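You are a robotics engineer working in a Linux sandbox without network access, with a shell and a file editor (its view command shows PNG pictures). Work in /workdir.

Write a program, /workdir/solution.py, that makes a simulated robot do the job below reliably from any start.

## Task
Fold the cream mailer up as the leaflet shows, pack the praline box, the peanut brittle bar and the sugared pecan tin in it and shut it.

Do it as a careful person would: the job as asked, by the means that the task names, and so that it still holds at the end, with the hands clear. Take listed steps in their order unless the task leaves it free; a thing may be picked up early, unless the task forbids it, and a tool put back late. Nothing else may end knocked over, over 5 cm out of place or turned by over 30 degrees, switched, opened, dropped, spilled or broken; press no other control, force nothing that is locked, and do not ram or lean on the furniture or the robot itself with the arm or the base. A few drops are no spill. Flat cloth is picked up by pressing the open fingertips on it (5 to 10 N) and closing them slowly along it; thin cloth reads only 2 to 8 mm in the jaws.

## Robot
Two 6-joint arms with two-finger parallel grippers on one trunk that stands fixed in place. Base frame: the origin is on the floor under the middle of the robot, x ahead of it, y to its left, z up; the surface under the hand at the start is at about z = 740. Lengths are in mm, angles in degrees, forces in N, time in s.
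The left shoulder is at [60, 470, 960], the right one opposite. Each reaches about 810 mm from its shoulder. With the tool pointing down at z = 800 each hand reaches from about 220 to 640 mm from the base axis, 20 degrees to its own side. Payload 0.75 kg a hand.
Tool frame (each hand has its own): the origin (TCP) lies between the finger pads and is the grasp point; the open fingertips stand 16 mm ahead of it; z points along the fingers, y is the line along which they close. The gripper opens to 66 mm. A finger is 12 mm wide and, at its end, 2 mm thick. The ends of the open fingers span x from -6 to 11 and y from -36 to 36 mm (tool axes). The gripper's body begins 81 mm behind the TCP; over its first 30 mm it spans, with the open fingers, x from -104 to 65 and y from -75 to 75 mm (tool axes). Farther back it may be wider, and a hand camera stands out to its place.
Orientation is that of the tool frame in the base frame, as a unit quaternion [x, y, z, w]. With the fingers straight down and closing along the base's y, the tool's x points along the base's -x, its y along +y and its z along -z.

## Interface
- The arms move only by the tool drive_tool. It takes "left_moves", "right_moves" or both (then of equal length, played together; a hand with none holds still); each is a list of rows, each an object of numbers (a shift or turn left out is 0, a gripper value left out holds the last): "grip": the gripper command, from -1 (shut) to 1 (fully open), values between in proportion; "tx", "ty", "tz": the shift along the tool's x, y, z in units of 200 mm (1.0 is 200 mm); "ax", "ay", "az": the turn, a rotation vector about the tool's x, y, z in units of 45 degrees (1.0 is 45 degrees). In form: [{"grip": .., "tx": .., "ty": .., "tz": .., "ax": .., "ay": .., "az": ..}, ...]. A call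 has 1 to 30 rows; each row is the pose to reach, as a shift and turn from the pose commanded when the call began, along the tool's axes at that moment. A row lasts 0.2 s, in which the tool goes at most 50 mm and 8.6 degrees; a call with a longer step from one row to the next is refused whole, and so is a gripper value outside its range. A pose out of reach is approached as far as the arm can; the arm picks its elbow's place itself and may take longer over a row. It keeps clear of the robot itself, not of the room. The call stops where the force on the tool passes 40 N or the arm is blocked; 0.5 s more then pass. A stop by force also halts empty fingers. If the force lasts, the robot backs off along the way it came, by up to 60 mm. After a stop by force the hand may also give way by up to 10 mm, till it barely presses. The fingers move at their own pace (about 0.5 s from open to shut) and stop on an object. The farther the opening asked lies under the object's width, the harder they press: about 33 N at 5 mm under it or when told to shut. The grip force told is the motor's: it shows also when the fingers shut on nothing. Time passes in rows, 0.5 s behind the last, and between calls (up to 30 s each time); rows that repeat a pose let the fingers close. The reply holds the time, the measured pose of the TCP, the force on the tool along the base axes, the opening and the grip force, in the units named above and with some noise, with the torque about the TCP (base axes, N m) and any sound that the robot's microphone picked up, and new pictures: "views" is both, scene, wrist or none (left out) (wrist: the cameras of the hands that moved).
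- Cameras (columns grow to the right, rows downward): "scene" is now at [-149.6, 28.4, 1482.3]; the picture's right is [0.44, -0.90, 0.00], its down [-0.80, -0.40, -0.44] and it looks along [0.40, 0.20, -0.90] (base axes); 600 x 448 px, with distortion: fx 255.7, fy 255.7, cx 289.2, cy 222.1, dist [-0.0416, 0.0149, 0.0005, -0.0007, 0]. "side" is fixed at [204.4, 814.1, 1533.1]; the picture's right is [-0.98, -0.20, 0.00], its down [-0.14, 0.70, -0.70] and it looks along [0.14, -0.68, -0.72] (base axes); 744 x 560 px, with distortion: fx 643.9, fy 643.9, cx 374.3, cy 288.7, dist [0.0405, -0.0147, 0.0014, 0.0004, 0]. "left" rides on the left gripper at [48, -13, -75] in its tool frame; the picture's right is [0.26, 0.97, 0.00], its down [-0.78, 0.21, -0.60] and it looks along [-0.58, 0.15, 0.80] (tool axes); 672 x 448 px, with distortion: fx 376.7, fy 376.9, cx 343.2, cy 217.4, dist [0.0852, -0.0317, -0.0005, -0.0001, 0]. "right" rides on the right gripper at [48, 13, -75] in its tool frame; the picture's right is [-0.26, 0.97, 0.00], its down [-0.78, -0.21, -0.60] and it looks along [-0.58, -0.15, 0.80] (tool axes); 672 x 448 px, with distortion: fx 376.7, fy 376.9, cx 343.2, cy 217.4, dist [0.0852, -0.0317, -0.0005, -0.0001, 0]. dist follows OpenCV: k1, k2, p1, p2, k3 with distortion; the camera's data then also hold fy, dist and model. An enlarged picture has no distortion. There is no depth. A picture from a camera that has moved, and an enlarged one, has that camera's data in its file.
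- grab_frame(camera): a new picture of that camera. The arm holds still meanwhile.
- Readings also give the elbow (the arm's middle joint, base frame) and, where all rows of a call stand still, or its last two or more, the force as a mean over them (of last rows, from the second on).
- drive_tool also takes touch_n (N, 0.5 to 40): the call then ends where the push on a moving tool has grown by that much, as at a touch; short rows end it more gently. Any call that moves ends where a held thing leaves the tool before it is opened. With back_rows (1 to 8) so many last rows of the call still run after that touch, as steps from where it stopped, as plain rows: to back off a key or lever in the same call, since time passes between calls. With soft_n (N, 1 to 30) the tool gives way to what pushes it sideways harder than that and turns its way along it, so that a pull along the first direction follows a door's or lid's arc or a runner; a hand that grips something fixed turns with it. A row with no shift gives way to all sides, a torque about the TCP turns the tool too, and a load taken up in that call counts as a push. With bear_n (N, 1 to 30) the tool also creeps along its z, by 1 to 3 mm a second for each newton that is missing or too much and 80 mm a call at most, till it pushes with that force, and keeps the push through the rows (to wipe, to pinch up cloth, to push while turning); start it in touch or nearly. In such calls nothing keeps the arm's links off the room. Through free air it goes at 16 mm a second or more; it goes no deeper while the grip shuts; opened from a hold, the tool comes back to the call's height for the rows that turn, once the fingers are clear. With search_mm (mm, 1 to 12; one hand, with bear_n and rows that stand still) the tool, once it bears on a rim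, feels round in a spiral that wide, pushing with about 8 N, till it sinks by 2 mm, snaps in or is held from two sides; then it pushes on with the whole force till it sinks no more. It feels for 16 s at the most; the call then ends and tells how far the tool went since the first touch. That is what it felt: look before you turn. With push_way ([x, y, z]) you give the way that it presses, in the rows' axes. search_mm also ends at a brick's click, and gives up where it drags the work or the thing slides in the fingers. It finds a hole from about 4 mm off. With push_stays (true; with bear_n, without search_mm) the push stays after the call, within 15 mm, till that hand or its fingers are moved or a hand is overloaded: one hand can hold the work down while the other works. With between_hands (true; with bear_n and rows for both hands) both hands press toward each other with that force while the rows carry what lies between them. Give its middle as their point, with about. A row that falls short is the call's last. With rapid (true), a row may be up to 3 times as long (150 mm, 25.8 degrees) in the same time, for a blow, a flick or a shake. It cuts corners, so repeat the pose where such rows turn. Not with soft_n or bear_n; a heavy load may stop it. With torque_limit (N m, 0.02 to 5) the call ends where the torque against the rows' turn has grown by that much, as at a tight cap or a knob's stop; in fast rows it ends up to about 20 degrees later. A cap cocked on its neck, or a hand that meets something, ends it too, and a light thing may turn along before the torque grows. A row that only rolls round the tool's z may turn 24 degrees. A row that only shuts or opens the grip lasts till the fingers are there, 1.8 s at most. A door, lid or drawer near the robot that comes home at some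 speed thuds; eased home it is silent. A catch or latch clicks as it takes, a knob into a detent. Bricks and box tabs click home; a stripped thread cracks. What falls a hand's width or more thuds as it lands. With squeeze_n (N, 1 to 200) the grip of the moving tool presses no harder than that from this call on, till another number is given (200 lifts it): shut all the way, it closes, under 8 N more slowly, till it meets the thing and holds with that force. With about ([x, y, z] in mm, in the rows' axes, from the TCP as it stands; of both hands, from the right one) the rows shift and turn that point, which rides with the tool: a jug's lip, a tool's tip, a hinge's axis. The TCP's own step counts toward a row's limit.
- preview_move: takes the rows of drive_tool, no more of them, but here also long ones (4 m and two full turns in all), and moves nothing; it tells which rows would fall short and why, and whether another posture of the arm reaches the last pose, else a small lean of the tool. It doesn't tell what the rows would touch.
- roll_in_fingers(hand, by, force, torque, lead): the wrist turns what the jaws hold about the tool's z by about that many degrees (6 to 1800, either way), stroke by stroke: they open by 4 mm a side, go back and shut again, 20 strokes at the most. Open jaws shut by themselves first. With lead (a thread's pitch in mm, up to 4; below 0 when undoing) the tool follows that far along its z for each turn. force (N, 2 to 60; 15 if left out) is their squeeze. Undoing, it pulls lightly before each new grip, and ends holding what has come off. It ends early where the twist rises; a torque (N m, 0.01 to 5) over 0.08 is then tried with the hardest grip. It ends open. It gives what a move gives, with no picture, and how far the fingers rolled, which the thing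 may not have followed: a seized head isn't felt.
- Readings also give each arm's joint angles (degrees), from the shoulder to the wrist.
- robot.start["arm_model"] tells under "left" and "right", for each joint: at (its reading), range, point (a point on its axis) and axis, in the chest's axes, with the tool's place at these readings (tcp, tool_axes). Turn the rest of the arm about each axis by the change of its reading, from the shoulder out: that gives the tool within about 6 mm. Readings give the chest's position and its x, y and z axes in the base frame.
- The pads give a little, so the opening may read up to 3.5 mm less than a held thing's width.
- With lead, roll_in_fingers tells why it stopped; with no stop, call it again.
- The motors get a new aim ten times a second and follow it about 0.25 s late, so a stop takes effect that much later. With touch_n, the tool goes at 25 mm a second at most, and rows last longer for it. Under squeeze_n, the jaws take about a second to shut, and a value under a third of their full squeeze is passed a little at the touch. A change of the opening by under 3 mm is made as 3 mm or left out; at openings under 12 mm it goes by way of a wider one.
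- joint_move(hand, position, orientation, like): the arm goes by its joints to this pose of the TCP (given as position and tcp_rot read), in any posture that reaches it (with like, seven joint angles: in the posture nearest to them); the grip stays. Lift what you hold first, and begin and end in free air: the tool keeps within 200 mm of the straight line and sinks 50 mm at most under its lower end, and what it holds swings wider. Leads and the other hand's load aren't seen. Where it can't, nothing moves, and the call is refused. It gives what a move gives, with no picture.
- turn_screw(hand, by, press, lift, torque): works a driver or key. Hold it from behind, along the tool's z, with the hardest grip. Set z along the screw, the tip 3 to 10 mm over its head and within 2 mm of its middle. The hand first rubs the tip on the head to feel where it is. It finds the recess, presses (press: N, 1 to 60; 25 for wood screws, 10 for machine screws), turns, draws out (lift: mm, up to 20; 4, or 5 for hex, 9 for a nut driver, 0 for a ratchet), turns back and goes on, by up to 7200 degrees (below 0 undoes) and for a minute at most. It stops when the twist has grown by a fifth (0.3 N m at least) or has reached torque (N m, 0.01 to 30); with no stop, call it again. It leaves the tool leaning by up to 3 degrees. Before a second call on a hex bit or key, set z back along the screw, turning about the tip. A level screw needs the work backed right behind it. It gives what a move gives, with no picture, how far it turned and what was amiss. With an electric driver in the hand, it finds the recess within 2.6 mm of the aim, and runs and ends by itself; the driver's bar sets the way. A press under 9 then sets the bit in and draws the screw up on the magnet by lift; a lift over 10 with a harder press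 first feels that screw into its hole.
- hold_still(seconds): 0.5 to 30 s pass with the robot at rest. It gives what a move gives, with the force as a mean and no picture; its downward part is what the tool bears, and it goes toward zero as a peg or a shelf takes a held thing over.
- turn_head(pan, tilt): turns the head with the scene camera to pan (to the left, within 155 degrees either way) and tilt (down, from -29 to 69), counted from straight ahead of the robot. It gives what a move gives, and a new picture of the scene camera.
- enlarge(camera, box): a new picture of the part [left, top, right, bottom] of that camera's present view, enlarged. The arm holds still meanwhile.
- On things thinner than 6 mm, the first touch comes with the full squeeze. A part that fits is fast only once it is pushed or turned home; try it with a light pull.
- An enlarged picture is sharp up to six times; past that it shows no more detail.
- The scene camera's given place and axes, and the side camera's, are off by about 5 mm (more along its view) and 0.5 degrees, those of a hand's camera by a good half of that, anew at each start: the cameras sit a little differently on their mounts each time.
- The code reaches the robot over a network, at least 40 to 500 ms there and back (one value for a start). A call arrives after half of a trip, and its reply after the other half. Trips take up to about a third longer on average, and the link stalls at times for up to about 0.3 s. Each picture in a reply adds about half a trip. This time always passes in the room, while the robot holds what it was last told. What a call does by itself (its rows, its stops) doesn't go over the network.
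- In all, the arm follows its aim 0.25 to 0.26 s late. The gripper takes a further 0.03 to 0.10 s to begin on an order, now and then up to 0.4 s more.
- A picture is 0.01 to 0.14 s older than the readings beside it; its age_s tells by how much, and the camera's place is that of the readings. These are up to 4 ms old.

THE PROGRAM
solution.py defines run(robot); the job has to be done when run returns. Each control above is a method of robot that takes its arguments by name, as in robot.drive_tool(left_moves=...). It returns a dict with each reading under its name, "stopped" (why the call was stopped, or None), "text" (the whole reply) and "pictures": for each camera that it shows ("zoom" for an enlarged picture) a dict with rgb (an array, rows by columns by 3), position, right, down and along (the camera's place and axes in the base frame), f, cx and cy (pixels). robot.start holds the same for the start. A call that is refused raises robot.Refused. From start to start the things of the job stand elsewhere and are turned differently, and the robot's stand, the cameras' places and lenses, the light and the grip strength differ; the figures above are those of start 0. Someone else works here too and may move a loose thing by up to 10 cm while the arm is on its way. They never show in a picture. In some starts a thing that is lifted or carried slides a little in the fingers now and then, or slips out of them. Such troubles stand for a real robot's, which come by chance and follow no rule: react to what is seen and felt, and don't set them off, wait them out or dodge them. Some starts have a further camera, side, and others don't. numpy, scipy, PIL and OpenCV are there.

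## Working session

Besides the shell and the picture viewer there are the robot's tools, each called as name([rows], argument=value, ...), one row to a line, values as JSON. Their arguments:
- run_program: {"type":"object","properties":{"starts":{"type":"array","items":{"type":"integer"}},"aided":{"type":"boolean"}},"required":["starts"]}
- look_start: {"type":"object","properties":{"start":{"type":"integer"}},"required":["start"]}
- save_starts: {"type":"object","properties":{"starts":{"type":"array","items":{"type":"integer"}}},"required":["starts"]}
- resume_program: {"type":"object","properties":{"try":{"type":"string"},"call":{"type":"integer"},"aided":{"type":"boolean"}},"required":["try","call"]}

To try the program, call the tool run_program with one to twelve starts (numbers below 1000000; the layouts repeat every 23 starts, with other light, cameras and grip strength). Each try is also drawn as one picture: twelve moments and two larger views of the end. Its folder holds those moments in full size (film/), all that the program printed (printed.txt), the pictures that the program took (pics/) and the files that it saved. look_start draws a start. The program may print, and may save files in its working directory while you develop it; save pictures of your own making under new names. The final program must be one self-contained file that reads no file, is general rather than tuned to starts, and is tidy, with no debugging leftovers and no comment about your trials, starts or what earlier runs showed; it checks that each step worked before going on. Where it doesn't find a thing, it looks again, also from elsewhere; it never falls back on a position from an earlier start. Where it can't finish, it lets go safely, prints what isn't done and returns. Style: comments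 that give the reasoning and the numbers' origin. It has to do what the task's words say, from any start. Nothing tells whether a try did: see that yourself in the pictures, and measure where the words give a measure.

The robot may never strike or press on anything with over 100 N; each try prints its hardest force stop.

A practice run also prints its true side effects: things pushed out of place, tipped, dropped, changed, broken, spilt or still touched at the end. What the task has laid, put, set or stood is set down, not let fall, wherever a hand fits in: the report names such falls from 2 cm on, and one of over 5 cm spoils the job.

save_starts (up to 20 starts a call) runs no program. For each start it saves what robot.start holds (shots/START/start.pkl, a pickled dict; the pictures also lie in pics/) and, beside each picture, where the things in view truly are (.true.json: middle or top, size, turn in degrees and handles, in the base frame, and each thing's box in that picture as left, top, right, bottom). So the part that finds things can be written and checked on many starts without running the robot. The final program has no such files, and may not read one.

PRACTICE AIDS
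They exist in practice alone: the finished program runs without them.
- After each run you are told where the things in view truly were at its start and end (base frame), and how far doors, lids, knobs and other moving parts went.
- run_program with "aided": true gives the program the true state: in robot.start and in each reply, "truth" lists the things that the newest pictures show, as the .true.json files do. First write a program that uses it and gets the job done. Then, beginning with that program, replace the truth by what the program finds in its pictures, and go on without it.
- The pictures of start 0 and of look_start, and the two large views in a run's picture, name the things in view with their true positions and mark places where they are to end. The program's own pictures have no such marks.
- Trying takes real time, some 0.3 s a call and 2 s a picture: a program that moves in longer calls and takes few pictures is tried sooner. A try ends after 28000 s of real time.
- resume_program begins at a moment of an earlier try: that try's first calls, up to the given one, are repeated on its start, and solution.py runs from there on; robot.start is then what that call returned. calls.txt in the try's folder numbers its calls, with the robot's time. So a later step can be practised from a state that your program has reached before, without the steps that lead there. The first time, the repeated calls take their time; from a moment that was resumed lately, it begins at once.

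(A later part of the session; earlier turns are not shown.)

```bash
cd /workdir; cat src/a_motion.py
```

```text
import cv2
import numpy as np
from scipy.ndimage import map_coordinates
from scipy.optimize import least_squares
from scipy.spatial.transform import Rotation

HANDS = ("left", "right")
# +1 for the right arm; also the side of the mailer (its x) that the hand works on.
SIDE = {"left": -1, "right": 1}
OTHER = {"left": "right", "right": "left"}
X, Y, Z = np.eye(3)


class Trouble(Exception):
    """A step did not work out."""


# ------------------------------------------------------------------ geometry

def unit(v):
    v = np.asarray(v, float)
    return v / np.linalg.norm(v)


def sin(a):
    return np.sin(np.radians(a))


def cos(a):
    return np.cos(np.radians(a))


def wrap(a, period=360):
    return (a + period / 2) % period - period / 2


def rot(v):
    return cv2.Rodrigues(np.radians(np.asarray(v, float)))[0]


def rotvec(R):
    return Rotation.from_matrix(R).as_rotvec(degrees=True)


def rot_z(a):
    c, s = cos(a), sin(a)
    return np.array([[c, -s, 0], [s, c, 0], [0, 0, 1]])


def rot_y(a):
    c, s = cos(a), sin(a)
    return np.array([[c, 0, s], [0, 1, 0], [-s, 0, c]])


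def axes(z, y, camera=None):
    """The tool's axes with the fingers along z, closing as nearly along y as they can.

    Of the two ways to do so, that with the hand camera toward `camera` is taken.
    """
    z = unit(z)
    y = unit(y - z * np.dot(y, z))
    if camera is not None and np.cross(y, z) @ camera < 0:
        y = -y
    return np.c_[np.cross(y, z), y, z]


# ------------------------------------------------------------------ the arms

TIP = np.array([2.5, 0.0, 15.0])        # middle of the fingertips' ends, from the TCP
UPPER_ARM = np.array([59.55, 0.0, 300.0])   # links as arm_model gives them
FOREARM = 300.0
HAND = TIP + [0, 0, 199.74]
JOINT_LOW = np.array([-170, -100, 22, -170, 8, -172])
JOINT_HIGH = np.array([170, 68, 172, 170, 123, 172])
# Degrees by which each joint gives way to 1 N m of push and of the arm's own weight,
# from readings against commands.
GIVE = np.array([0.38, 0.22, 0.25, 0.9, 0.45, 2.3])
SAG = np.array([0.25, 0.15, 0.165, 0.9, 0.55, 0.5])


def shoulder(hand):
    return np.array([60.0, -470.0 * SIDE[hand], 960.0])


def chain(hand, q):
    """Fingertip point, tool axes, and a point on and the direction of each joint's axis."""
    m = SIDE[hand]
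    waist = rot_z(m * q[0])
    fore = waist @ rot_y(q[1] + q[2])
    rolled = fore @ rot_z(m * q[3])
    R = rolled @ rot_y(q[4]) @ rot_z(m * q[5])
    root = shoulder(hand)
    elbow = root + waist @ rot_y(q[1]) @ UPPER_ARM
    wrist = elbow + FOREARM * fore[:, 2]
    points = np.array([root, root, elbow, wrist, wrist, wrist])
    ways = np.array([m * Z, waist[:, 1], waist[:, 1], m * fore[:, 2], rolled[:, 1], m * R[:, 2]])
    return wrist + R @ HAND, R, points, ways


def forward(hand, q):
    return chain(hand, q)[:2]


def inverse(hand, p, R):
    """Joint angles for a fingertip pose, elbow up and wrist bent forward."""
    m = SIDE[hand]
    w = p - R @ HAND - shoulder(hand)
    upper = np.linalg.norm(UPPER_ARM)
    crank = np.arctan2(UPPER_ARM[0], UPPER_ARM[2])
    bend = np.arccos(np.clip((w @ w - upper ** 2 - FOREARM ** 2) / (2 * upper * FOREARM), -1, 1))
    lean = (np.arctan2(np.hypot(w[0], w[1]), w[2])
            - np.arctan2(FOREARM * np.sin(bend), upper + FOREARM * np.cos(bend)))
    yaw = np.arctan2(w[1], w[0])
    W = (rot_z(np.degrees(yaw)) @ rot_y(np.degrees(lean + bend))).T @ R
    return np.degrees([m * yaw, lean - crank, bend + crank, m * np.arctan2(W[1, 2], W[0, 2]),
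                       np.arccos(np.clip(W[2, 2], -1, 1)), m * np.arctan2(W[2, 1], -W[2, 0])])


def joint_room(q):
    """Degrees left to the nearest joint limit (a stretched elbow is one); below 0 out of reach."""
    return min((q - JOINT_LOW).min(), (JOINT_HIGH - q).min())


def joint_loads(hand, q, push):
    """Torques (N m) of the arm's weight, and those needed to push with the fingertips."""
    p, R, points, ways = chain(hand, q)
    root, elbow, wrist = points[1:4]
    weight = np.zeros(6)
    # Masses (kg) and their places are fitted to the sag that the readings show.
    for joints, mass, at in ((2, 0.8, root + 0.62 * (elbow - root)),
                             (3, 0.9, elbow + 0.63 * (wrist - elbow)),
                             (6, 0.75, wrist + R @ [-15, 0, 70])):
        weight[:joints] += (np.cross(at - points, -9.81e-3 * mass * Z) * ways).sum(1)[:joints]
    return weight, (np.cross(p - points, push) * ways).sum(1) / 1000


class Way:
    """A point on a hand's way. What is left out stays as it was, but for push (N), which ends."""

    def __init__(self, p=None, R=None, width=None, push=(0, 0, 0), step=None):
        self.p = None if p is None else np.array(p, float)
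        self.R, self.width, self.step = R, width, step
        self.push = np.array(push, float)


class Arm:
    """Turns true fingertip poses into the commands that bring the soft arm there."""

    def __init__(self, hand, reading):
        self.hand = hand
        self.zero = np.zeros(6)             # true joint angles minus those read
        self.shift = np.zeros(3)            # what is then still missing to the true fingertips
        self.width = reading[hand + "_width"]
        self.restart(*self.read(reading))

    def read(self, reading):
        R = Rotation.from_quat(reading[self.hand + "_tcp_rot"]).as_matrix()
        return reading[self.hand + "_position"] + R @ TIP, R

    def true(self, reading):
        return self.pose(inverse(self.hand, *self.read(reading)))

    def pose(self, q):
        p, R = forward(self.hand, q + self.zero)
        return p + self.shift, R

    def joints(self, p, R):
        return inverse(self.hand, p - self.shift, R) - self.zero

    def restart(self, p, R):
        self.sent = (p, R)
        self.q = inverse(self.hand, p, R)
        self.lead = np.zeros(6)
        self.push = np.zeros(3)

    @property
    def aim(self):
        return self.pose(self.q)

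    def command(self, q, lead, push):
        """The pose to ask for: ahead by the sag, by the friction and by what the push needs."""
        weight, pushing = joint_loads(self.hand, q, push)
        friction = np.array([0.27, 0.25, 0.3, 0.1, 0.06, 0.3]) + [0, 0.06, 0.07, 0, 0, 0] * abs(weight)
        return forward(self.hand, q + GIVE * pushing - SAG * weight + friction * lead)

    def plan(self, ways, step):
        """One state for each row: joints, friction lead, push, opening and the pose to ask for."""
        (p, R), q, lead, push, width = self.aim, self.q, self.lead, self.push, self.width
        rows = []
        for way in ways:
            shift = np.zeros(3) if way.p is None else way.p - p
            turn = np.zeros(3) if way.R is None else rotvec(R.T @ way.R)
            width = width if way.width is None else way.width
            n = int(max(np.linalg.norm(shift) / (way.step or step), np.linalg.norm(turn) / 5.5,
                        np.linalg.norm(way.push - push) / 6) - 1e-3) + 1
            for t in np.arange(1, n + 1) / n:
                new = self.joints(p + t * shift, R @ rot(t * turn))
                if joint_room(new) < min(0, joint_room(q)) or abs(new - q).max() > 45:
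                    raise Trouble(f"the {self.hand} arm does not reach {np.round(p + t * shift)}, joints {np.round(new)}")
                now = push + t * (way.push - push)
                # A joint that turns back by 0.2 degrees is led through its friction band;
                # at rest against something the friction fades.
                resting = way.p is None and way.R is None and now.any()
                lead, q = np.clip(lead + (new - q) / 0.1, -1, 1) * (not resting), new
                rows.append((q, lead, now, width, self.command(q, lead, now)))
            p, R, push = p + shift, R @ rot(turn), way.push
        return rows

    def as_row(self, state):
        (p0, R0), (p, R) = self.sent, state[4]
        shift = R0.T @ (p - R @ TIP - p0 + R0 @ TIP) / 200
        values = [*shift, *rotvec(R0.T @ R) / 45, np.clip(state[3] / 33 - 1, -1, 1)]
        return dict(zip(("tx", "ty", "tz", "ax", "ay", "az", "grip"), map(float, values)))


class Rig:
    """Both arms and the newest reading."""

    def __init__(self, robot):
        self.robot = robot
        self.reading = robot.start
        self.arm = {hand: Arm(hand, robot.start) for hand in HANDS}

    def call(self, name, **arguments):
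        # A reply that is only a picture has no readings; the last ones then stand.
        self.reading = {**self.reading, **getattr(self.robot, name)(**arguments)}
        return self.reading

    def where(self, hand):
        return self.arm[hand].true(self.reading)

    def jump(self, hand, p, R):
        """By the joints, through free air. It also makes the commanded pose known again."""
        arm = self.arm[hand]
        q = arm.joints(np.asarray(p, float), R)
        lead = np.clip((q - inverse(hand, *arm.read(self.reading))) / 0.5, -1, 1)
        p, R = arm.command(q, lead, np.zeros(3))
        self.call("joint_move", hand=hand, position=(p - R @ TIP).tolist(),
                  orientation=Rotation.from_matrix(R).as_quat().tolist(),
                  like=np.insert(q, 2, 0).tolist())
        arm.q, arm.lead, arm.push, arm.sent = q, lead, np.zeros(3), (p, R)

    def move(self, hand, *ways, **options):
        return self.move_both({hand: ways}, **options)

    def move_both(self, ways, step=30, **options):
        plans = {hand: self.arm[hand].plan(way, step) for hand, way in ways.items()}
        count = max(map(len, plans.values()))
        for first in range(0, count, 30):
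            rows = {}
            for hand, plan in plans.items():
                arm = self.arm[hand]
                part = [plan[min(i, len(plan) - 1)] for i in range(first, min(count, first + 30))]
                rows[hand + "_moves"] = [arm.as_row(state) for state in part]
                arm.q, arm.lead, arm.push, arm.width, arm.sent = part[-1]
            verdict = self.robot.preview_move(**rows)["text"]
            if "fall short" in verdict:
                raise Trouble(verdict)
            self.call("drive_tool", **rows, **options)
            if self.reading["stopped"]:
                raise Trouble("the arm was stopped: " + str(self.reading["stopped"]))
        return self.reading
```

```bash
cd /workdir; cat src/b_mailer.py src/c_skills.py src/dev0.py; cat mk.sh dry.py
```

```text
# ------------------------------------------------------------------ the mailer
# Its frame: the middle of the floor panel's underside; x along the long side, y toward the
# lid, z up. All outlines are measured from pictures of the flat blank.

CARD = 3.0


def mirrored(half):
    return half + [(-x, y) for x, y in half[::-1]]


def make_panels():
    """name: (parent, a point of the crease, its axis, outline when flat). Parents come first."""
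    panels = {
        "floor": (None, (0, 0), X, mirrored([(93.3, -44), (93.3, 44)])),
        "front": ("floor", (0, -44), -X, mirrored(
            [(0, -95.6), (5.3, -97), (9.3, -101), (10.7, -106.3), (89.8, -106.3), (89.8, -44)])),
        "back": ("floor", (0, 44), X, mirrored([(89.8, 44), (89.8, 107.3)])),
        "lid": ("back", (0, 107.3), X, mirrored([(82.1, 107.3), (82.1, 191.8)])),
        "tuck": ("lid", (0, 191.8), X, mirrored(
            [(77, 191.8), (77, 226), (75.4, 234.6), (70.5, 242), (63, 246.8), (54.5, 248.4)])),
    }
    ear = [(89.8, 47), (124.5, 47), (128.3, 50.7), (128.3, 88.5), (104, 103.5), (89.8, 104.7)]
    sides = {
        "outer": ("floor", 93.3, [(93.3, -44), (97, -45.4), (156, -45.4), (156, 45.4), (97, 45.4), (93.3, 44)]),
        "top": ("outer", 156.4, [(156.4, -41), (163.1, -41), (163.1, 41), (156.4, 41)]),
        "inner": ("top", 163.1, [(163.1, -41), (222, -38), (222, 38), (163.1, 41)]),
        "front ear": ("front", 89.8, [(x, -y) for x, y in ear]),
        "back ear": ("back", 89.8, ear),
        "wing": ("lid", 82.1, [(82.1, 109.8), (91, 111), (100, 114.2), (109, 119.5), (118, 126.8),
                               (126.5, 135.6), (135, 146), (135, 166.3), (82.1, 184.8)]),
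    }
    for hand, side in SIDE.items():
        for name, (parent, x, outline) in sides.items():
            parent = f"{hand} {parent}" if parent in sides else parent
            panels[f"{hand} {name}"] = (parent, (side * x, 0), -side * Y, [(side * u, v) for u, v in outline])
    return {name: (parent, np.array([*point, CARD / 2]), axis, np.array(outline, float))
            for name, (parent, point, axis, outline) in panels.items()}


PANELS = make_panels()
CREASES = list(PANELS)[1:]


class Mailer:
    """Where the mailer stands and how far each crease is folded (0 flat, 90 square)."""

    def __init__(self, origin, R, angles=None):
        self.origin, self.R = np.array(origin, float), R
        self.angles = {**dict.fromkeys(CREASES, 0.0), **(angles or {})}

    def folded(self, angles):
        return Mailer(self.origin, self.R, {**self.angles, **angles})

    def at(self, *p):
        return self.origin + self.R @ np.array(p, float)

    def local(self, p):
        return (p - self.origin) @ self.R

    @property
    def yaw(self):
        return np.degrees(np.arctan2(self.R[1, 0], self.R[0, 0]))

    def frames(self):
        """For each panel (R, t): a point p of the flat blank now lies at R p + t."""
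        frames = {"floor": (self.R, self.origin)}
        for name in CREASES:
            parent, point, axis, _ = PANELS[name]
            R, t = frames[parent]
            turned = R @ rot(axis * self.angles[name])
            frames[name] = (turned, t + R @ point - turned @ point)
        return frames

    def on(self, name, *p):
        R, t = self.frames()[name]
        return R @ np.array(p, float) + t


def leaning(side, out, back):
    """Direction of fingers whose wrist leans to the hand's own side and toward the lid."""
    return unit([-side * np.tan(np.radians(out)), -np.tan(np.radians(back)), -1])


class Job(DevRig):

    def way(self, p, R=None, width=None, push=(0, 0, 0), step=None):
        """A Way given in the mailer's frame."""
        M = self.box.R
        return Way(self.box.at(*p), None if R is None else M @ R, width, M @ np.array(push, float), step)

    def finger_way(self, p, R, width, other, **more):
        """The same for one finger's tip; the second finger lies toward `other` from it."""
        return self.way(p + R[:, 1] * np.sign(R[:, 1] @ other) * width / 2, R, width, **more)

    def feel_down(self, hand):
        """Sinks till the fingers rest on something; gives their place."""
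        arm = self.arm[hand]
        for depth in (12, 4, 4):
            self.move(hand, Way(arm.aim[0] - depth * Z, step=3))
            p = self.where(hand)[0]
            if DRY:
                return p + 4 * Z
            if p[2] - arm.aim[0][2] > 2:
                return p
        raise Trouble(f"the {hand} hand feels nothing under it")

    def press(self, hand, force):
        self.move(hand, Way(self.feel_down(hand), push=-force * Z))

    def hold(self, hand, x, y, R, force=22, width=0, above=120):
        self.move(hand, self.way([x, y, above], R, width), self.way([x, y, CARD + 8]))
        self.press(hand, force)

    def lift_off(self, hand, height):
        p = self.where(hand)[0]
        self.move(hand, Way(p + 2 * Z), Way(p + height * Z))

    def drag(self, hand, goal):
        """Slides the flat blank to `goal` under two pressed fingertips."""
        self.hold(hand, 0, 20, axes(leaning(0, 0, -12), X, -Y), 6, 66)
        p, R = self.where(hand)
        turn = goal.R @ self.box.R.T
        end = goal.origin + turn @ (p - self.box.origin)
        drag = 4 * unit(end - p)
        self.move(hand, Way(end, turn @ R, push=drag - 6 * Z, step=8), Way(push=-6 * Z))
        self.lift_off(hand, 60)
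        self.box = goal

    def scoop(self, hand, hinge, inward, length, camera, angle):
        """Lifts a flat panel's edge with one finger, to `angle` about the crease through `hinge`.

        Gives the function for the finger's further way: tip(angle, radius).
        """
        R = axes(sin(15) * inward - cos(15) * Z, inward, camera)

        def tip(a, r, R=R, width=66, **more):
            return self.finger_way(hinge + r * (sin(a) * Z - cos(a) * inward), R, width, inward, **more)

        start = tip(0, length + 6)
        self.move(hand, Way(start.p + 90 * Z, start.R, 66), Way(start.p + 8 * Z))
        z = self.feel_down(hand)[2] - start.p[2]
        print('z', round(z, 1))
        self.arm[hand].shift[2] -= 0 if DRY else z

        def lift(*angles):
            for a in angles:
                under = np.clip((a - 35) / 25, 0, 1)
                chord, across = cos(a) * inward - sin(a) * Z, sin(a) * inward + cos(a) * Z
                yield tip(a, length - 14 * under, step=1.2 + a / 6,
                          push=6.5 * (1 - under) * chord + min(a / 15, 1, 22 / a) * 280 / length * across)

        nudge = np.degrees(7 / length)
        for again in (False, True):
            self.move(hand, tip(0, length + 4, push=-2 * Z, step=3), tip(0, length, push=-2 * Z, step=2),
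                      Way(push=self.box.R @ (7.5 * inward - 3 * Z)))
            self.near(hand, 'edge')
            if not again:
                self.move(hand, *lift(nudge / 4, nudge / 2, nudge))
                self.look('nudge', False)
                self.move(hand, tip(nudge / 4, length, push=3 * inward, step=2), tip(nudge / 4, length + 5, step=3))
                self.look('gap', False)
        for part in ((1, 2, 4, 6, 9), (12, 16), (20, 25), (30, 35, 40), range(50, angle + 1, 10)):
            self.move(hand, *lift(*part))
            self.look(part[-1], False); show(self, hand, self.box)
        return tip

    def bend_back(self, hand):
        s, holder = SIDE[hand], OTHER[hand]
        if self.robot.n < 20:
            self.hold(holder, -s * 10, 60, axes(leaning(-s, 38, 22), X, -Y))
        self.look('held', False)
        tip = self.scoop(hand, np.array([s * 22, 44, 0]), Y, 150.3, s * X, 70)
        self.expect(self.box.angles['back'] > 50, 'lift')
        self.call('hold_still', seconds=3)
        self.move(hand, *[tip(a, 136, step=12) for a in (60, 50, 40, 30)], tip(30, 165), tip(45, 200))
        self.lift_off(holder, 60)
        self.look('bent')

    def fold_front(self, hand):
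        s, holder = SIDE[hand], OTHER[hand]
        tilt = self.box.angles['back']
        R = axes(leaning(-s, 38, 0), Y, s * X)
        arc = lambda a, over=0: [-s * 12, 77 - 74 * cos(a), CARD + 74 * sin(a) + over]
        self.move(holder, self.way(arc(tilt, 70), R, 66), *[self.way(arc(a), step=6) for a in np.linspace(tilt + 8, 6, 5)])
        self.press(holder, 26)
        self.look('floor down')
        tip = self.scoop(hand, np.array([s * 22, -44, 0]), Y, 62.3, s * X, 60)
        self.expect(self.box.angles['front'] > 40, 'lift')
        self.move(hand, *[tip(a, 48, step=6) for a in (45, 22)])
        self.lift_off(holder, 12)
        self.move(holder, self.way([-s * 20, 30, CARD + 8], width=0))
        self.press(holder, 20)
        self.look('moved')
        R = axes(leaning(s, 20, -15), Y, s * X)
        self.move(hand, tip(45, 48, step=6), tip(60, 48, step=6), *[tip(a, 48, R, 40, step=6) for a in (75, 90, 105, 120, 132, 143)])
        self.look('over'); show(self, hand, self.box); self.near(hand, 'over', front=141, back=38)
        self.call('hold_still', seconds=10)
        snap(self, self.box.at(0, 0, 40), w=130)
        self.move(hand, *[tip(a, 48, R, 40, step=10) for a in (125, 105, 85, 70)], self.way([s * 60, -60, 120], R, 66))
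        self.look('released')

    def expect(self, ok, what):
        if not ok and not DRY:
            raise Trouble(what)

    def near(self, hand, tag='', **angles):
        if DRY:
            a, o = self.arm[hand], self.arm[OTHER[hand]]
            print('near', tag, hand[0], near(hand, *a.aim, a.width, self.box.folded({k.replace('_', ' '): v for k, v in angles.items()}), (*o.aim, o.width)), file=sys.stderr)

    def look(self, tag='', pic=True):
        if not DRY or not hasattr(self, 'box'):
            b = truth(self, pic, tag)
            self.seen = b
            if b.R[2, 2] > 0.9995:
                self.box = Mailer(np.r_[b.origin[:2], 740], rot_z(b.yaw), b.angles)
            else:       # raised about the back crease: where the floor will come down
                R = rot_z(b.yaw)
                self.box = Mailer(np.r_[(b.at(0, 44, 1.5) - R @ [0, 44, 1.5])[:2], 740], R, b.angles)
        self.extra = {'box': (self.box.origin, self.box.R, self.box.angles)}
        self.keep()


def begin(robot, run=None, call=None):
    g = resume(robot, run, call) if run else setup(robot)
    g.__class__ = Job
    if run:
        g.box = Mailer(*g.extra['box'])
    else:
        g.look(pic=False)
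    return g
import pickle,os,sys
DRY=os.environ.get('DRY')
np.set_printoptions(precision=1,suppress=True,linewidth=200)
class Count:
    def __init__(s,robot): s._r=robot; s.n=0; s.start=robot.start; s.Refused=robot.Refused; s.log=[]
    def __getattr__(s,name):
        def f(**k):
            s.n+=1; r=getattr(s._r,name)(**k)
            if r['pictures']: s.log.append((s.n,r))
            for l in r['text'].split('\n'):
                if any(w in l for w in ('sound','heard','click','thud')): print('   ',s.n,l)
            return r
        return f
def myname(n): return n[13:].replace('lid wing','wing').replace('wall top','top').replace(' wall','').replace(' flap','')
def short(n): return ''.join(w[0] for w in n.replace('wing','W').replace('top','T').replace('tuck','K').replace('lid','D').split())
KNOWN={}
def pivot(n):
    P=PANELS[n]; y={'front ear':-76.1,'back ear':76.4,'wing':147.9}.get(n.split(' ',1)[-1],P[1][1]); return P[1][0],y,1.5
def true_mailer(T,known=KNOWN):
    ms=[t for t in T if t['name']=='cream mailer']; parts={myname(t['name']):t for t in T if 'now' in t}
    known.update({n:t['now'] for n,t in parts.items()})
    if not ms: return None,parts,None
    m=ms[0]
    mk=lambda x:Mailer(x[:3],rot_z(x[3])@rot([x[4],x[5],0]),known)
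    def res(x):
        b=mk(x); F=b.frames(); o=[b.at(0,0,1.5)-m['centre'],[wrap(x[3]-m['yaw']),np.hypot(x[4],x[5])-m['tilt']]]
        for n,t in parts.items():
            chain_=[];k=PANELS[n][0]
            while k!='floor': chain_.append(k); k=PANELS[k][0]
            if all(c in parts for c in chain_): o+=[F[n][0]@pivot(n)+F[n][1]-t['pivot'],60*(F[n][0]@PANELS[n][2]-t['axis'])]
        return np.concatenate(o)
    x=least_squares(res,[*m['centre'],m['yaw'],-m['tilt']-.01,0.01],loss='soft_l1').x
    if m['tilt']<.6 and abs(x[2]-740)<1.5: x[2]=740; x[4:]=0
    return mk(x),parts,m
def truth(g,pic=False,tag=''):
    if pic: g.call('grab_frame',camera='scene')
    if 'truth' not in g.reading: return
    b,parts,m=true_mailer(g.reading['truth'])
    if b is None: print('  no mailer',tag); return g.box
    print(f"  #{g.robot.n} {tag} t{g.reading['t']:.0f}",b.origin[:2],round(b.yaw,1),f"tilt{m['tilt']}" if m['tilt'] else '',' '.join(sorted(f"{short(n)}={t['now']:.0f}" for n,t in parts.items() if abs(t['now'])>.5)))
    return b
def show(g,h,b,tag=''):
    p,R=g.where(h); print(f'  #{g.robot.n}',tag,h[0],b.local(p),'err',(p-g.arm[h].aim[0])@b.R,'F',np.round(np.array(g.reading[h+'_contact_force'])@b.R),'w',g.reading[h+'_width'])
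def lean(x,y,close):
    """tool leaning to mailer x, y by these angles"""
    return axes([-np.tan(np.radians(x)),-np.tan(np.radians(y)),-1],np.array(close,float))
class DevRig(Rig):
    states={}
    rd={}
    def keep(s):
        s.rd[s.robot.n]={k:v for k,v in s.reading.items() if k not in ('pictures','arm_model')}; pickle.dump(s.rd,open('readings.pkl','wb'))
        s.states[s.robot.n]=({h:dict(a.__dict__) for h,a in s.arm.items()},dict(KNOWN),dict(getattr(s,'extra',{}))); pickle.dump(s.states,open('states.pkl','wb'))
    def call(s,*a,**k): r=Rig.call(s,*a,**k); s.keep(); return r
    def jump(s,*a,**k): Rig.jump(s,*a,**k); s.keep()
def resume(robot,run,call):
    import glob
    g=DevRig.__new__(DevRig); g.robot=Count(robot); g.reading=robot.start; g.robot.n=call
    st,kn,g.extra=pickle.load(open(glob.glob(f'/workdir/runs/{run:03d}_*')[0]+'/states.pkl','rb'))[call]; KNOWN.update(kn)
    g.arm={h:Arm.__new__(Arm) for h in HANDS}
    for h in HANDS: g.arm[h].__dict__.update(st[h])
    return g
START=pickle.load(open('/workdir/shots/4/start.pkl','rb'))
def setup(robot,park=True):
    g=DevRig(Count(robot)); g.arm['left'].zero=np.array([.27,-.86,.72,1.01,-1.1,.15]); g.arm['right'].zero=np.array([.16,-.43,.36,.81,-1.1,5.17])
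    g.arm['left'].shift=-4.4*Z; g.arm['right'].shift=-5.2*Z
    if park:
        D=axes(-Z,Y); g.jump('left',[330,350,950],D); g.jump('right',[330,-350,950],D); g.call('turn_head',pan=0,tilt=55)
    return g
def snap(g,C,cam='side',w=130):
    p=START['pictures'].get(cam) if cam=='side' else None
    if p is None: p=[r for n,r in g.robot.log if cam in r['pictures']][-1]['pictures'][cam]
    d=C-p['position']; z=d@p['along']; u,v=p['cx']+p['f']*(d@p['right'])/z,p['cy']+p['f']*(d@p['down'])/z; w=w*1.8*p['f']/z
    g.call('enlarge',camera=cam,box=[int(u-w),int(v-w*.75),int(u+w),int(v+w*.75)])
def touch(g,h,p,R=None,width=None,force=0,above=12):
    g.move(h,Way(p+above*Z,R,width),Way(p-1*Z,step=3))
    for i in range(6):
        q=g.where(h)[0]
        if q[2]-g.arm[h].aim[0][2]>2: break
        g.move(h,Way(g.arm[h].aim[0]-3*Z,step=3))
    q=g.where(h)[0]
    if force: g.move(h,Way(q,push=-force*Z))
    return q
def tipzoom(g,h,s,w=66,r=45):
    """enlarge the hand camera around the fingertip on tool side s"""
    p=START['pictures'][h]; st=START; R=Rotation.from_quat(st[h+'_tcp_rot']).as_matrix()
    d=st[h+'_position']+R@(TIP+[0,s*w/2,-3])-p['position']; z=d@p['along']; u,v=p['cx']+p['f']*(d@p['right'])/z,p['cy']+p['f']*(d@p['down'])/z
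    g.call('enlarge',camera=h,box=[int(u-r*4/3),int(v-r),int(u+r*4/3),int(v+r)])
#!/bin/bash
cd /workdir; cat src/a_motion.py src/b_mailer.py src/dev0.py src/chk.py src/c_skills.py exp/$1.py > solution.py
"""kinematic dry run of solution.py: catches typos and reach errors"""
import pickle,sys,json,os,numpy as np
from scipy.spatial.transform import Rotation as Ro
def box(x,y,z): return np.array([[a,b,c] for a in np.linspace(*x,5) for b in np.linspace(*y,5) for c in np.linspace(*z,5)],float)
HP=np.vstack([box((-19,19),(-75,75),(-106,-79)),box((-37,28),(-30,30),(-140,-90)),box((-105,-37),(-22,22),(-140,-100)),box((-26,28),(-28,28),(-225,-140)),box((38,65),(-25,25),(-97,-72))])
class Fake:
    class Refused(Exception): pass
    def __init__(s,n):
        s.start=pickle.load(open(f'/workdir/shots/{n}/start.pkl','rb')); s.start['truth']=json.load(open(f'/workdir/shots/{n}/pics/000_scene.true.json'))['things']; s.r=dict(s.start); s.start['truth'][0]['centre'][0]+=float(os.environ.get('DX',0))
    def joint_move(s,hand,position,orientation,like=None):
        s.r[hand+'_position']=list(position); s.r[hand+'_tcp_rot']=list(orientation); return dict(s.r)
    def drive_tool(s,**k):
        for h in ('left','right'):
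            if h+'_moves' in k:
                a=np.array([[0]*6]+[[w.get(n,0) for n in ('tx','ty','tz','ax','ay','az')] for w in k[h+'_moves']]); assert len(a)<=31
                d=np.linalg.norm(np.diff(a[:,:3],axis=0),axis=1).max()*200; Q=Ro.from_rotvec(a[:,3:]*45,degrees=True); t=np.degrees((Q[:-1].inv()*Q[1:]).magnitude().max())
                assert d<50 and t<8.6,(d,t)
                R=Ro.from_quat(s.r[h+'_tcp_rot'])
                for row,qq in zip(a,Q):
                    P=(R*qq).apply(HP)+s.r[h+'_position']+R.apply(row[:3]*200); c=np.maximum(P[:,0]-180,P[:,2]-833).min()
                    if c<5: print('stand',h,round(c),file=sys.stderr); break
                pass; s.r[h+'_position']=(s.r[h+'_position']+R.apply(a[-1,:3]*200)).tolist(); s.r[h+'_tcp_rot']=(R*Q[-1]).as_quat().tolist()
        return dict(s.r)
    def preview_move(s,**k): return {**s.r,'text':'every row is in reach'}
    def __getattr__(s,n): return lambda **k: dict(s.r)
os.environ['DRY']='1'
import runpy,io,contextlib
os.chdir('/workdir/tmp')
f=runpy.run_path('/workdir/solution.py')['run']
with contextlib.redirect_stdout(io.StringIO()): f(Fake(int(sys.argv[1]) if len(sys.argv)>1 else 4))
print('dry ok')
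```

```bash
cd /workdir; cat src/chk.py exp/opt.py exp/e16.py exp/e15.py sheet.py exp/flat.py exp/trace.py; ls runs/030_start4 runs/030_start4/pics pics tmp; cat runs/030_start4/printed.txt | tail -40
```

```text
from scipy.spatial import cKDTree
def _box(x,y,z,n=5,m=9): return np.array([[a,b,c] for a in np.linspace(*x,n) for b in np.linspace(*y,m) for c in np.linspace(*z,n)],float)
_HP={}
def hand_parts(w):
    w=round(w)
    if w in _HP: return _HP[w]
    P={'rail':_box((-19,19),(-75,75),(-106,-79),4,16),'body':_box((-37,28),(-30,30),(-140,-90),4,5),'dummy':_box((-112,-37),(-22,22),(-140,-100),6,4),'wrist':_box((-26,28),(-28,28),(-225,-140),5,4),'cam':_box((38,65),(-25,25),(-97,-72),3,5)}
    P={k:v-TIP for k,v in P.items()}
    for s in (-1,1):
        f=lambda ds:np.array([[a*(5.5+.32*min(d,68)),s*(w/2+(1-c)*.1*d+c*(2+.42*min(d,68))),-d] for d in ds for a in np.linspace(-1,1,5) for c in (0,.5,1)])
        P[f'f{s:+d}']=f(np.arange(24,95,4)); P[f't{s:+d}']=f(np.arange(0,24,3))
    _HP[w]=P; return P
_SDF={}
def _sdf(n):
    if n not in _SDF:
        im=np.zeros((1000,1000),'u1'); cv2.fillPoly(im,[np.round((PANELS[n][3]+500)*8).astype(int)],1,shift=3)
        _SDF[n]=cv2.distanceTransform(1-im,cv2.DIST_L2,5)-cv2.distanceTransform(im,cv2.DIST_L2,5)
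    return _SDF[n]
def gaps(h,p,R,w,b=None,other=None,skip=()):
    out={}; F=b.frames() if b is not None else {}
    if other is not None: tree=cKDTree(np.vstack(list(hand_parts(other[2]).values()))@other[1].T+other[0])
    for k,v in hand_parts(w).items():
        P=v@R.T+p
        if k[0]!='t': out[k+'/table']=P[:,2].min()-740
        out[k+'/stand']=np.maximum(P[:,0]-180,P[:,2]-833).min()-8
        for n,(A,t) in F.items():
            if n in skip or (k[0],n) in skip: continue
            L=(P-t)@A; dz=np.maximum(abs(L[:,2]-1.5)-1.5,0); i=np.clip(np.round(L[:,:2]+500).astype(int),0,999); e=_sdf(n)[i[:,1],i[:,0]]
            d=np.hypot(np.maximum(e,0),dz); j=(e<0)&(dz<4)
            if j.any() and (L[e<0,2].max()>1.5>L[e<0,2].min()): d=np.r_[d,-min(-e[j].min(),L[e<0,2].max(),3-L[e<0,2].min())]
            out[k+'/'+short(n)]=d.min()
        if other is not None: out[k+'/other']=tree.query(P)[0].min()-10
    out['room']=joint_room(inverse(h,p,R))
    return out
def near(h,p,R,w,b=None,other=None,lim=5,skip=()):
    return ', '.join(f'{k} {d:.0f}' for k,d in gaps(h,p,R,w,b,other,skip).items() if d<lim)
def draw(b,hands,name='/workdir/tmp/a.png',views=((20,35),(-90,0),(0,0),(0,90))):
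    ims=[]
    for az,el in views:
        V=np.array([[1,0,0],[0,-sin(el),-cos(el)],[0,cos(el),-sin(el)]])@rot_z(az)@rot_z(90); c=b.at(0,20,70)
        pr=lambda P:np.round((P-c)@V.T[:,:2]*1.0+[260,210]).astype(int)
        im=np.full((400,520,3),255,'u1')
        for n,(A,t) in b.frames().items(): cv2.polylines(im,[pr(np.c_[PANELS[n][3],np.full(len(PANELS[n][3]),1.5)]@A.T+t)],True,(0,120,200),1)
        for (p,R,w),col in zip(hands,((200,0,0),(0,150,0))):
            for v in hand_parts(w).values(): cv2.polylines(im,[cv2.convexHull(pr(v@R.T+p))],True,col,1)
        ims.append(im)
    cv2.imwrite(name,np.vstack([np.hstack(ims[:2]),np.hstack(ims[2:])]))
import os; os.environ['DRY']='1'
for f in ('a_motion','b_mailer','dev0','chk'): exec(open(f'/workdir/src/{f}.py').read())
def leaning(side, out, back): return unit([-side * np.tan(np.radians(out)), -np.tan(np.radians(back)), -1])
def B(cx=380,cy=0,yaw=-90,**a): return Mailer([cx,cy,740],rot_z(yaw),{k.replace('_',' '):v for k,v in a.items()})
def P(b,p,R,w): return b.at(*p),b.R@R,w
def fingerP(b,p,R,w,other): return P(b,p+R[:,1]*np.sign(R[:,1]@other)*w/2,R,w)
def search(f,lo,hi,n=500,seed=0):
    rng=np.random.default_rng(seed); lo,hi=np.array(lo,float),np.array(hi,float); X_=rng.uniform(lo,hi,(n//2,len(lo))); V=[f(x) for x in X_]; res=[]
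    for i in np.argsort(V)[::-1][:3]:
        x,v=X_[i],V[i]
        for k in range(n//4):
            y=np.clip(x+rng.normal(size=len(x))*(hi-lo)*.08*(1-.8*k/(n//4)),lo,hi); u=f(y)
            if u>v: x,v=y,u
        res.append((round(v,1),np.round(x)))
    return res
def tilted(b,a):
    """floor raised about the back hinge by a, the back panel staying where it is"""
    R=b.R@rot(-a*X); h=np.array([0,44,1.5]); return Mailer(b.at(*h)-R@h,R,{**b.angles,'back':a})
def run(robot):
    g=begin(robot,26,22); h='left'; s=-1
    R = axes(sin(15) * Y - cos(15) * Z, Y, X)
    tip = lambda angle, r, **more: g.finger_way(np.array([s * 25, 44 - r * cos(angle), r * sin(angle)]), R, 66, Y, **more)
    g.move(h,g.finger_way(np.array([s * 25, -112, 80]), R, 66, Y))
    for k,(pause,step) in enumerate(((1,1),(1,2.6),(0,1))):
        g.move(h,g.finger_way(np.array([s * 25, -112, 8]), R, 66, Y))
        z = g.feel_down(h)[2] - tip(0, 156).p[2]; g.arm[h].shift[2] -= z
        g.move(h, tip(0, 155, push=-2 * Z), tip(0, 150.3, push=-2 * Z, step=2), Way(push=g.box.R@[0, 8, -3]))
        show(g,h,g.box); tipzoom(g,h,np.sign(R[1, 1]) * -1)
        W=[tip(a, 150.3, push=[0, 8, a*.1],step=step) for a in (1,2,4)]
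        for w in ([[x] for x in W] if pause else [W]):
            g.move(h,*w); show(g,h,g.box); g.look('',False); tipzoom(g,h,np.sign(R[1, 1]) * -1)
        g.move(h,tip(4,158),g.finger_way(np.array([s * 25, -113, 12]), R, 66, Y))
def run(robot):
    g=begin(robot,28,50)
    g.move('left',g.way([-40,-140,140],axes(leaning(-1,0,-15),Y,X)))
    p=g.arm['left'].aim[0]; g.jump('left',p+[0,150,50],g.box.R@axes(leaning(-1,0,-15),Y,-X))
    g.fold_front('left')
import sys,glob,cv2,numpy as np
# usage: sheet.py [run|-] pattern cols width [first last]
run=sorted(glob.glob('/workdir/runs/*'))[-1] if sys.argv[1]=='-' else glob.glob(f'/workdir/runs/{int(sys.argv[1]):03d}_*')[0]
fs=sorted(glob.glob(f'{run}/{sys.argv[2]}')); cols=int(sys.argv[3]); w=int(sys.argv[4]); h=w*3//4
if len(sys.argv)>5: fs=eval('fs['+sys.argv[5]+']') if ':' in sys.argv[5] else [fs[int(i)] for i in sys.argv[5].split(',')]
ims=[]
for f in fs:
    im=cv2.resize(cv2.imread(f),(w,h),interpolation=cv2.INTER_AREA); cv2.putText(im,f.split('/')[-1][:-4],(3,16),0,.55,(0,255,0),2); ims.append(im)
while len(ims)%cols: ims.append(ims[0]*0)
cv2.imwrite('/workdir/tmp/a.png',np.vstack([np.hstack(ims[i:i+cols]) for i in range(0,len(ims),cols)])); print(run,len(fs))
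from scipy.optimize import least_squares
HALF=[(0,-95.6),(5.3,-97),(9.3,-101),(10.7,-106.3),(89.8,-106.3),(89.8,-104.6),(104,-103.2),(128.3,-88),(128.3,-50.5),(124.5,-46.7),(89.8,-46.7),(89.8,-44),(93.3,-44),(97,-45.3),(155.7,-45.3),(155.7,-41),(163.1,-41),(222,-38),(222,-10),(225,-8),
 (225,8),(222,10),(222,38),(163.1,41),(155.7,41),(155.7,45.3),(97,45.3),(93.3,44),(89.8,44),(89.8,46.7),(124.5,46.7),(128.3,50.5),(128.3,89),(104,104.2),(89.8,105.6),(89.8,107.3),(82.1,107.3),(82.1,110),(91,111),(100,114.2),(109,119.5),(118,126.8),(126.5,135.6),(135,146),(135,166.5),(82.1,185.3),(82.1,191.8),(77,191.8),(77,225),(75.3,234),(70.2,241.6),(62.6,246.7),(53.6,248.4),(0,248.4)]
OUT=np.array(HALF+[(-x,y) for x,y in HALF[-2:0:-1]])
def sdf_of(poly):
    m=np.zeros((2400,2800),np.uint8); cv2.fillPoly(m,[np.round((poly+[350,230])*4*16).astype(np.int32)],1,shift=4)
    return (cv2.distanceTransform(1-m,cv2.DIST_L2,0)-cv2.distanceTransform(m,cv2.DIST_L2,0))/4
SDF=cv2.GaussianBlur(sdf_of(OUT),(0,0),1.5).astype(float)
from scipy.ndimage import map_coordinates
def sdf(P): return map_coordinates(SDF,[(P[:,1]+230)*4,(P[:,0]+350)*4],order=1,mode='nearest')
def rays(p,uv):
    K=np.array([[p['f'],0,p['cx']],[0,p.get('fy',p['f']),p['cy']],[0,0,1]])
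    n=cv2.undistortPoints(np.asarray(uv,float).reshape(-1,1,2),K,np.array(p.get('dist',np.zeros(5)),float)).reshape(-1,2)
    return np.c_[n,np.ones(len(n))]
def camR(p): return Rot.from_matrix(np.c_[p['right'],p['down'],p['along']]).as_matrix()
def rim(p):
    im=cv2.GaussianBlur(p['rgb'].astype('f4'),(0,0),.7); b=im[...,1:].mean(2)
    hi=np.percentile(b,98); m=(b>hi*.72).astype('u1')
    m=cv2.morphologyEx(m,cv2.MORPH_OPEN,np.ones((3,3),'u1'))
    dark=cv2.dilate(cv2.morphologyEx((im[...,0]<60).astype('u1'),cv2.MORPH_OPEN,np.ones((7,7),'u1')),np.ones((9,9),'u1'))
    cs=[c[:,0] for c in cv2.findContours(m,cv2.RETR_EXTERNAL,cv2.CHAIN_APPROX_NONE)[0] if len(c)>80]
    if not cs: return np.zeros((0,2))
    c=np.vstack(cs)[::2]; H,W=m.shape
    c=c[(c[:,0]>4)&(c[:,1]>4)&(c[:,0]<W-5)&(c[:,1]<H-5)]; c=c[dark[c[:,1],c[:,0]]==0]
    gb=cv2.GaussianBlur(b,(0,0),1.2); n=np.c_[cv2.Sobel(gb,-1,1,0)[c[:,1],c[:,0]],cv2.Sobel(gb,-1,0,1)[c[:,1],c[:,0]]]; n/=-np.linalg.norm(n,axis=1)[:,None]+1e-9
    t=np.arange(-3,4.01,.25); q=c[:,None]+n[:,None]*t[:,None]; v=map_coordinates(b,[q[...,1],q[...,0]],order=1); g=np.clip(-np.diff(v,axis=1),0,None)**2+1e-9
    return c+n*((g@(t[1:]-.125))/g.sum(1))[:,None]
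def fit(p,C,yaw,off=.5):
    uv=rim(p); d=rays(p,uv+off); R0=camR(p); M=Rz(yaw)
    def pts(x):
        w=d@(rot(x[:3])@R0).T; o=p['position']+x[3:6]; s=(743-o[2])/np.minimum(w[:,2],-.05)
        return (o+w*s[:,None]-C)@M,s
    def res(x,sc):
        P,s=pts(x); e=sdf(P)/s*p['f']-x[6]; return np.r_[e/np.sqrt(e*e+sc*sc),x[:3]/4,x[3:6]/15,x[6]]
    best=None
    for sch in ((40,20,8,3,1.2),(12,5,1.2)):
        x=np.zeros(7)
        for sc in sch: o=least_squares(res,x,args=(sc,),diff_step=None,method='lm'); x=o.x
        if best is None or o.cost<best.cost: best=o
    o=best; P,s=pts(o.x); e=sdf(P)/s*p['f']-o.x[6]; ok=np.abs(e)<1.2
    return o.x,ok.sum(),len(ok),e[ok].std(),P,np.sqrt(np.diag(np.linalg.inv(o.jac.T@o.jac)))
import sys,glob
exec(open('/workdir/exp/opt.py').read())
run=sorted(glob.glob('/workdir/runs/*'))[-1] if sys.argv[1]=='-' else glob.glob(f'/workdir/runs/{int(sys.argv[1]):03d}_*')[0]
S=pickle.load(open(run+'/states.pkl','rb')); Rd=pickle.load(open(run+'/readings.pkl','rb')); h={'l':'left','r':'right'}[sys.argv[2]]
for n in sorted(S):
    if not int(sys.argv[3])<=n<=int(sys.argv[4]): continue
    a=Arm.__new__(Arm); a.__dict__.update(S[n][0][h]); r=Rd[n]; b=Mailer(*S[n][2]['box']) if 'box' in S[n][2] else B(0,0,0)
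    p,R=a.true(r); print(n,f"t{r['t']:.0f}",b.local(p),'err',(p-a.aim[0])@b.R,np.round(rotvec(R@a.aim[1].T)@b.R),'F',np.round(np.array(r[h+'_contact_force'])@b.R),'w',r[h+'_width'],r['stopped'] or '')
pics:

runs/030_start4:
calls.txt
film
film.png
pics
printed.txt
readings.pkl
solution.py
states.pkl

runs/030_start4/pics:
063_scene.json
063_scene.png
076_scene.json
076_scene.png
113_scene.json
113_scene.png
117_scene.json
117_scene.png
120_zoom.json
120_zoom.png
123_scene.json
123_scene.png

tmp:
a.png
b.png
fits.pkl
give.npy
log.pkl
o1.py
readings.pkl
states.pkl
  #62 floor down t73 [396.   -1.6] -93.9  b=31 f=1 lo=1 ro=1
z -0.1
  #70 nudge t82 [396.   -1.8] -93.8  b=31 f=6 lo=1 ro=1
  #72 gap t83 [396.3  -2. ] -94.0  b=31 f=1 ro=1
  #76 9 t87 [396.4  -2.1] -93.9  b=31 f=8 ro=1
  #76  l [-22.  -75.2  16.2] err [ 0.1 -1.5 -2.1] F [-1. -6. -5.] w 65.9
  #78 16 t89 [396.4  -2. ] -94.0  b=31 f=15 ro=1
  #78  l [-21.8 -74.1  23.4] err [ 0.2 -2.1 -2.3] F [-1. -6. -7.] w 65.9
  #80 25 t90 [396.4  -2. ] -93.9  b=31 f=22 ro=1
  #80  l [-21.5 -71.6  31.3] err [ 0.6 -3.  -3.6] F [-1. -7. -7.] w 65.9
  #82 40 t91 [396.4  -2.1] -93.9  b=31 f=32 ro=1
  #82  l [-21.5 -66.8  40.9] err [ 0.6 -9.1 -5.9] F [-10. -11.   0.] w 65.9
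  #84 60 t93 [399.  -4.] -94.2  b=31 f=48
  #84  l [-15.6 -54.6  50.5] err [  7.9 -15.5   0.2] F [ -9. -12.   4.] w 65.9
  #95 moved t101 [407.5  -4. ] -96.9  b=30 f=22
  #98 over t107 [418.5  -5.6] -101.2  b=30 f=125 lo=1
  #98  l [-11.8  -4.6  40.7] err [12.3 -5.4  7.2] F [-3. -8.  6.] w 40.3
  #103 released t121 [418.6  -5.5] -101.3  b=30 f=75 lo=1
```

View /workdir/start0/pics/000_side.png

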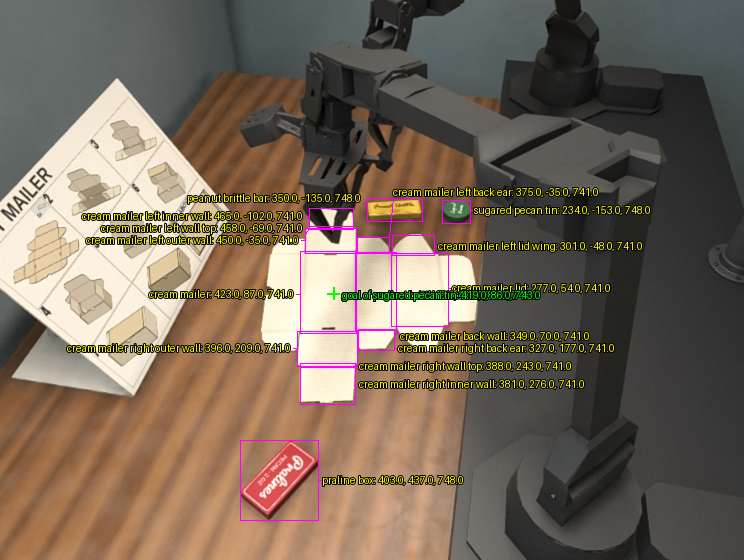

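```bash
cd /workdir; ls runs | head -40; ls runs/001*/pics runs/002*/pics | head -40; cat runs/030_start4/calls.txt | tail -5 | cut -c1-300
```

```text
003_start4
004_start4
005_start4
006_start4
007_start4
008_start4
009_start4
010_start4
011_start4
012_start4
013_start4
014_start4
015_start4
016_start4
017_start4
018_start4
019_start4
020_start4
021_start4
022_start4
023_start4
024_start4
025_start4
026_start4
027_start4
028_start4
029_start4
030_start4
99 118.0 s hold_still
100 118.1 s enlarge
101 118.2 s preview_move
102 121.0 s drive_tool
103 121.2 s grab_framels: cannot access 'runs/001*/pics': No such file or directory
ls: cannot access 'runs/002*/pics': No such file or directory
```

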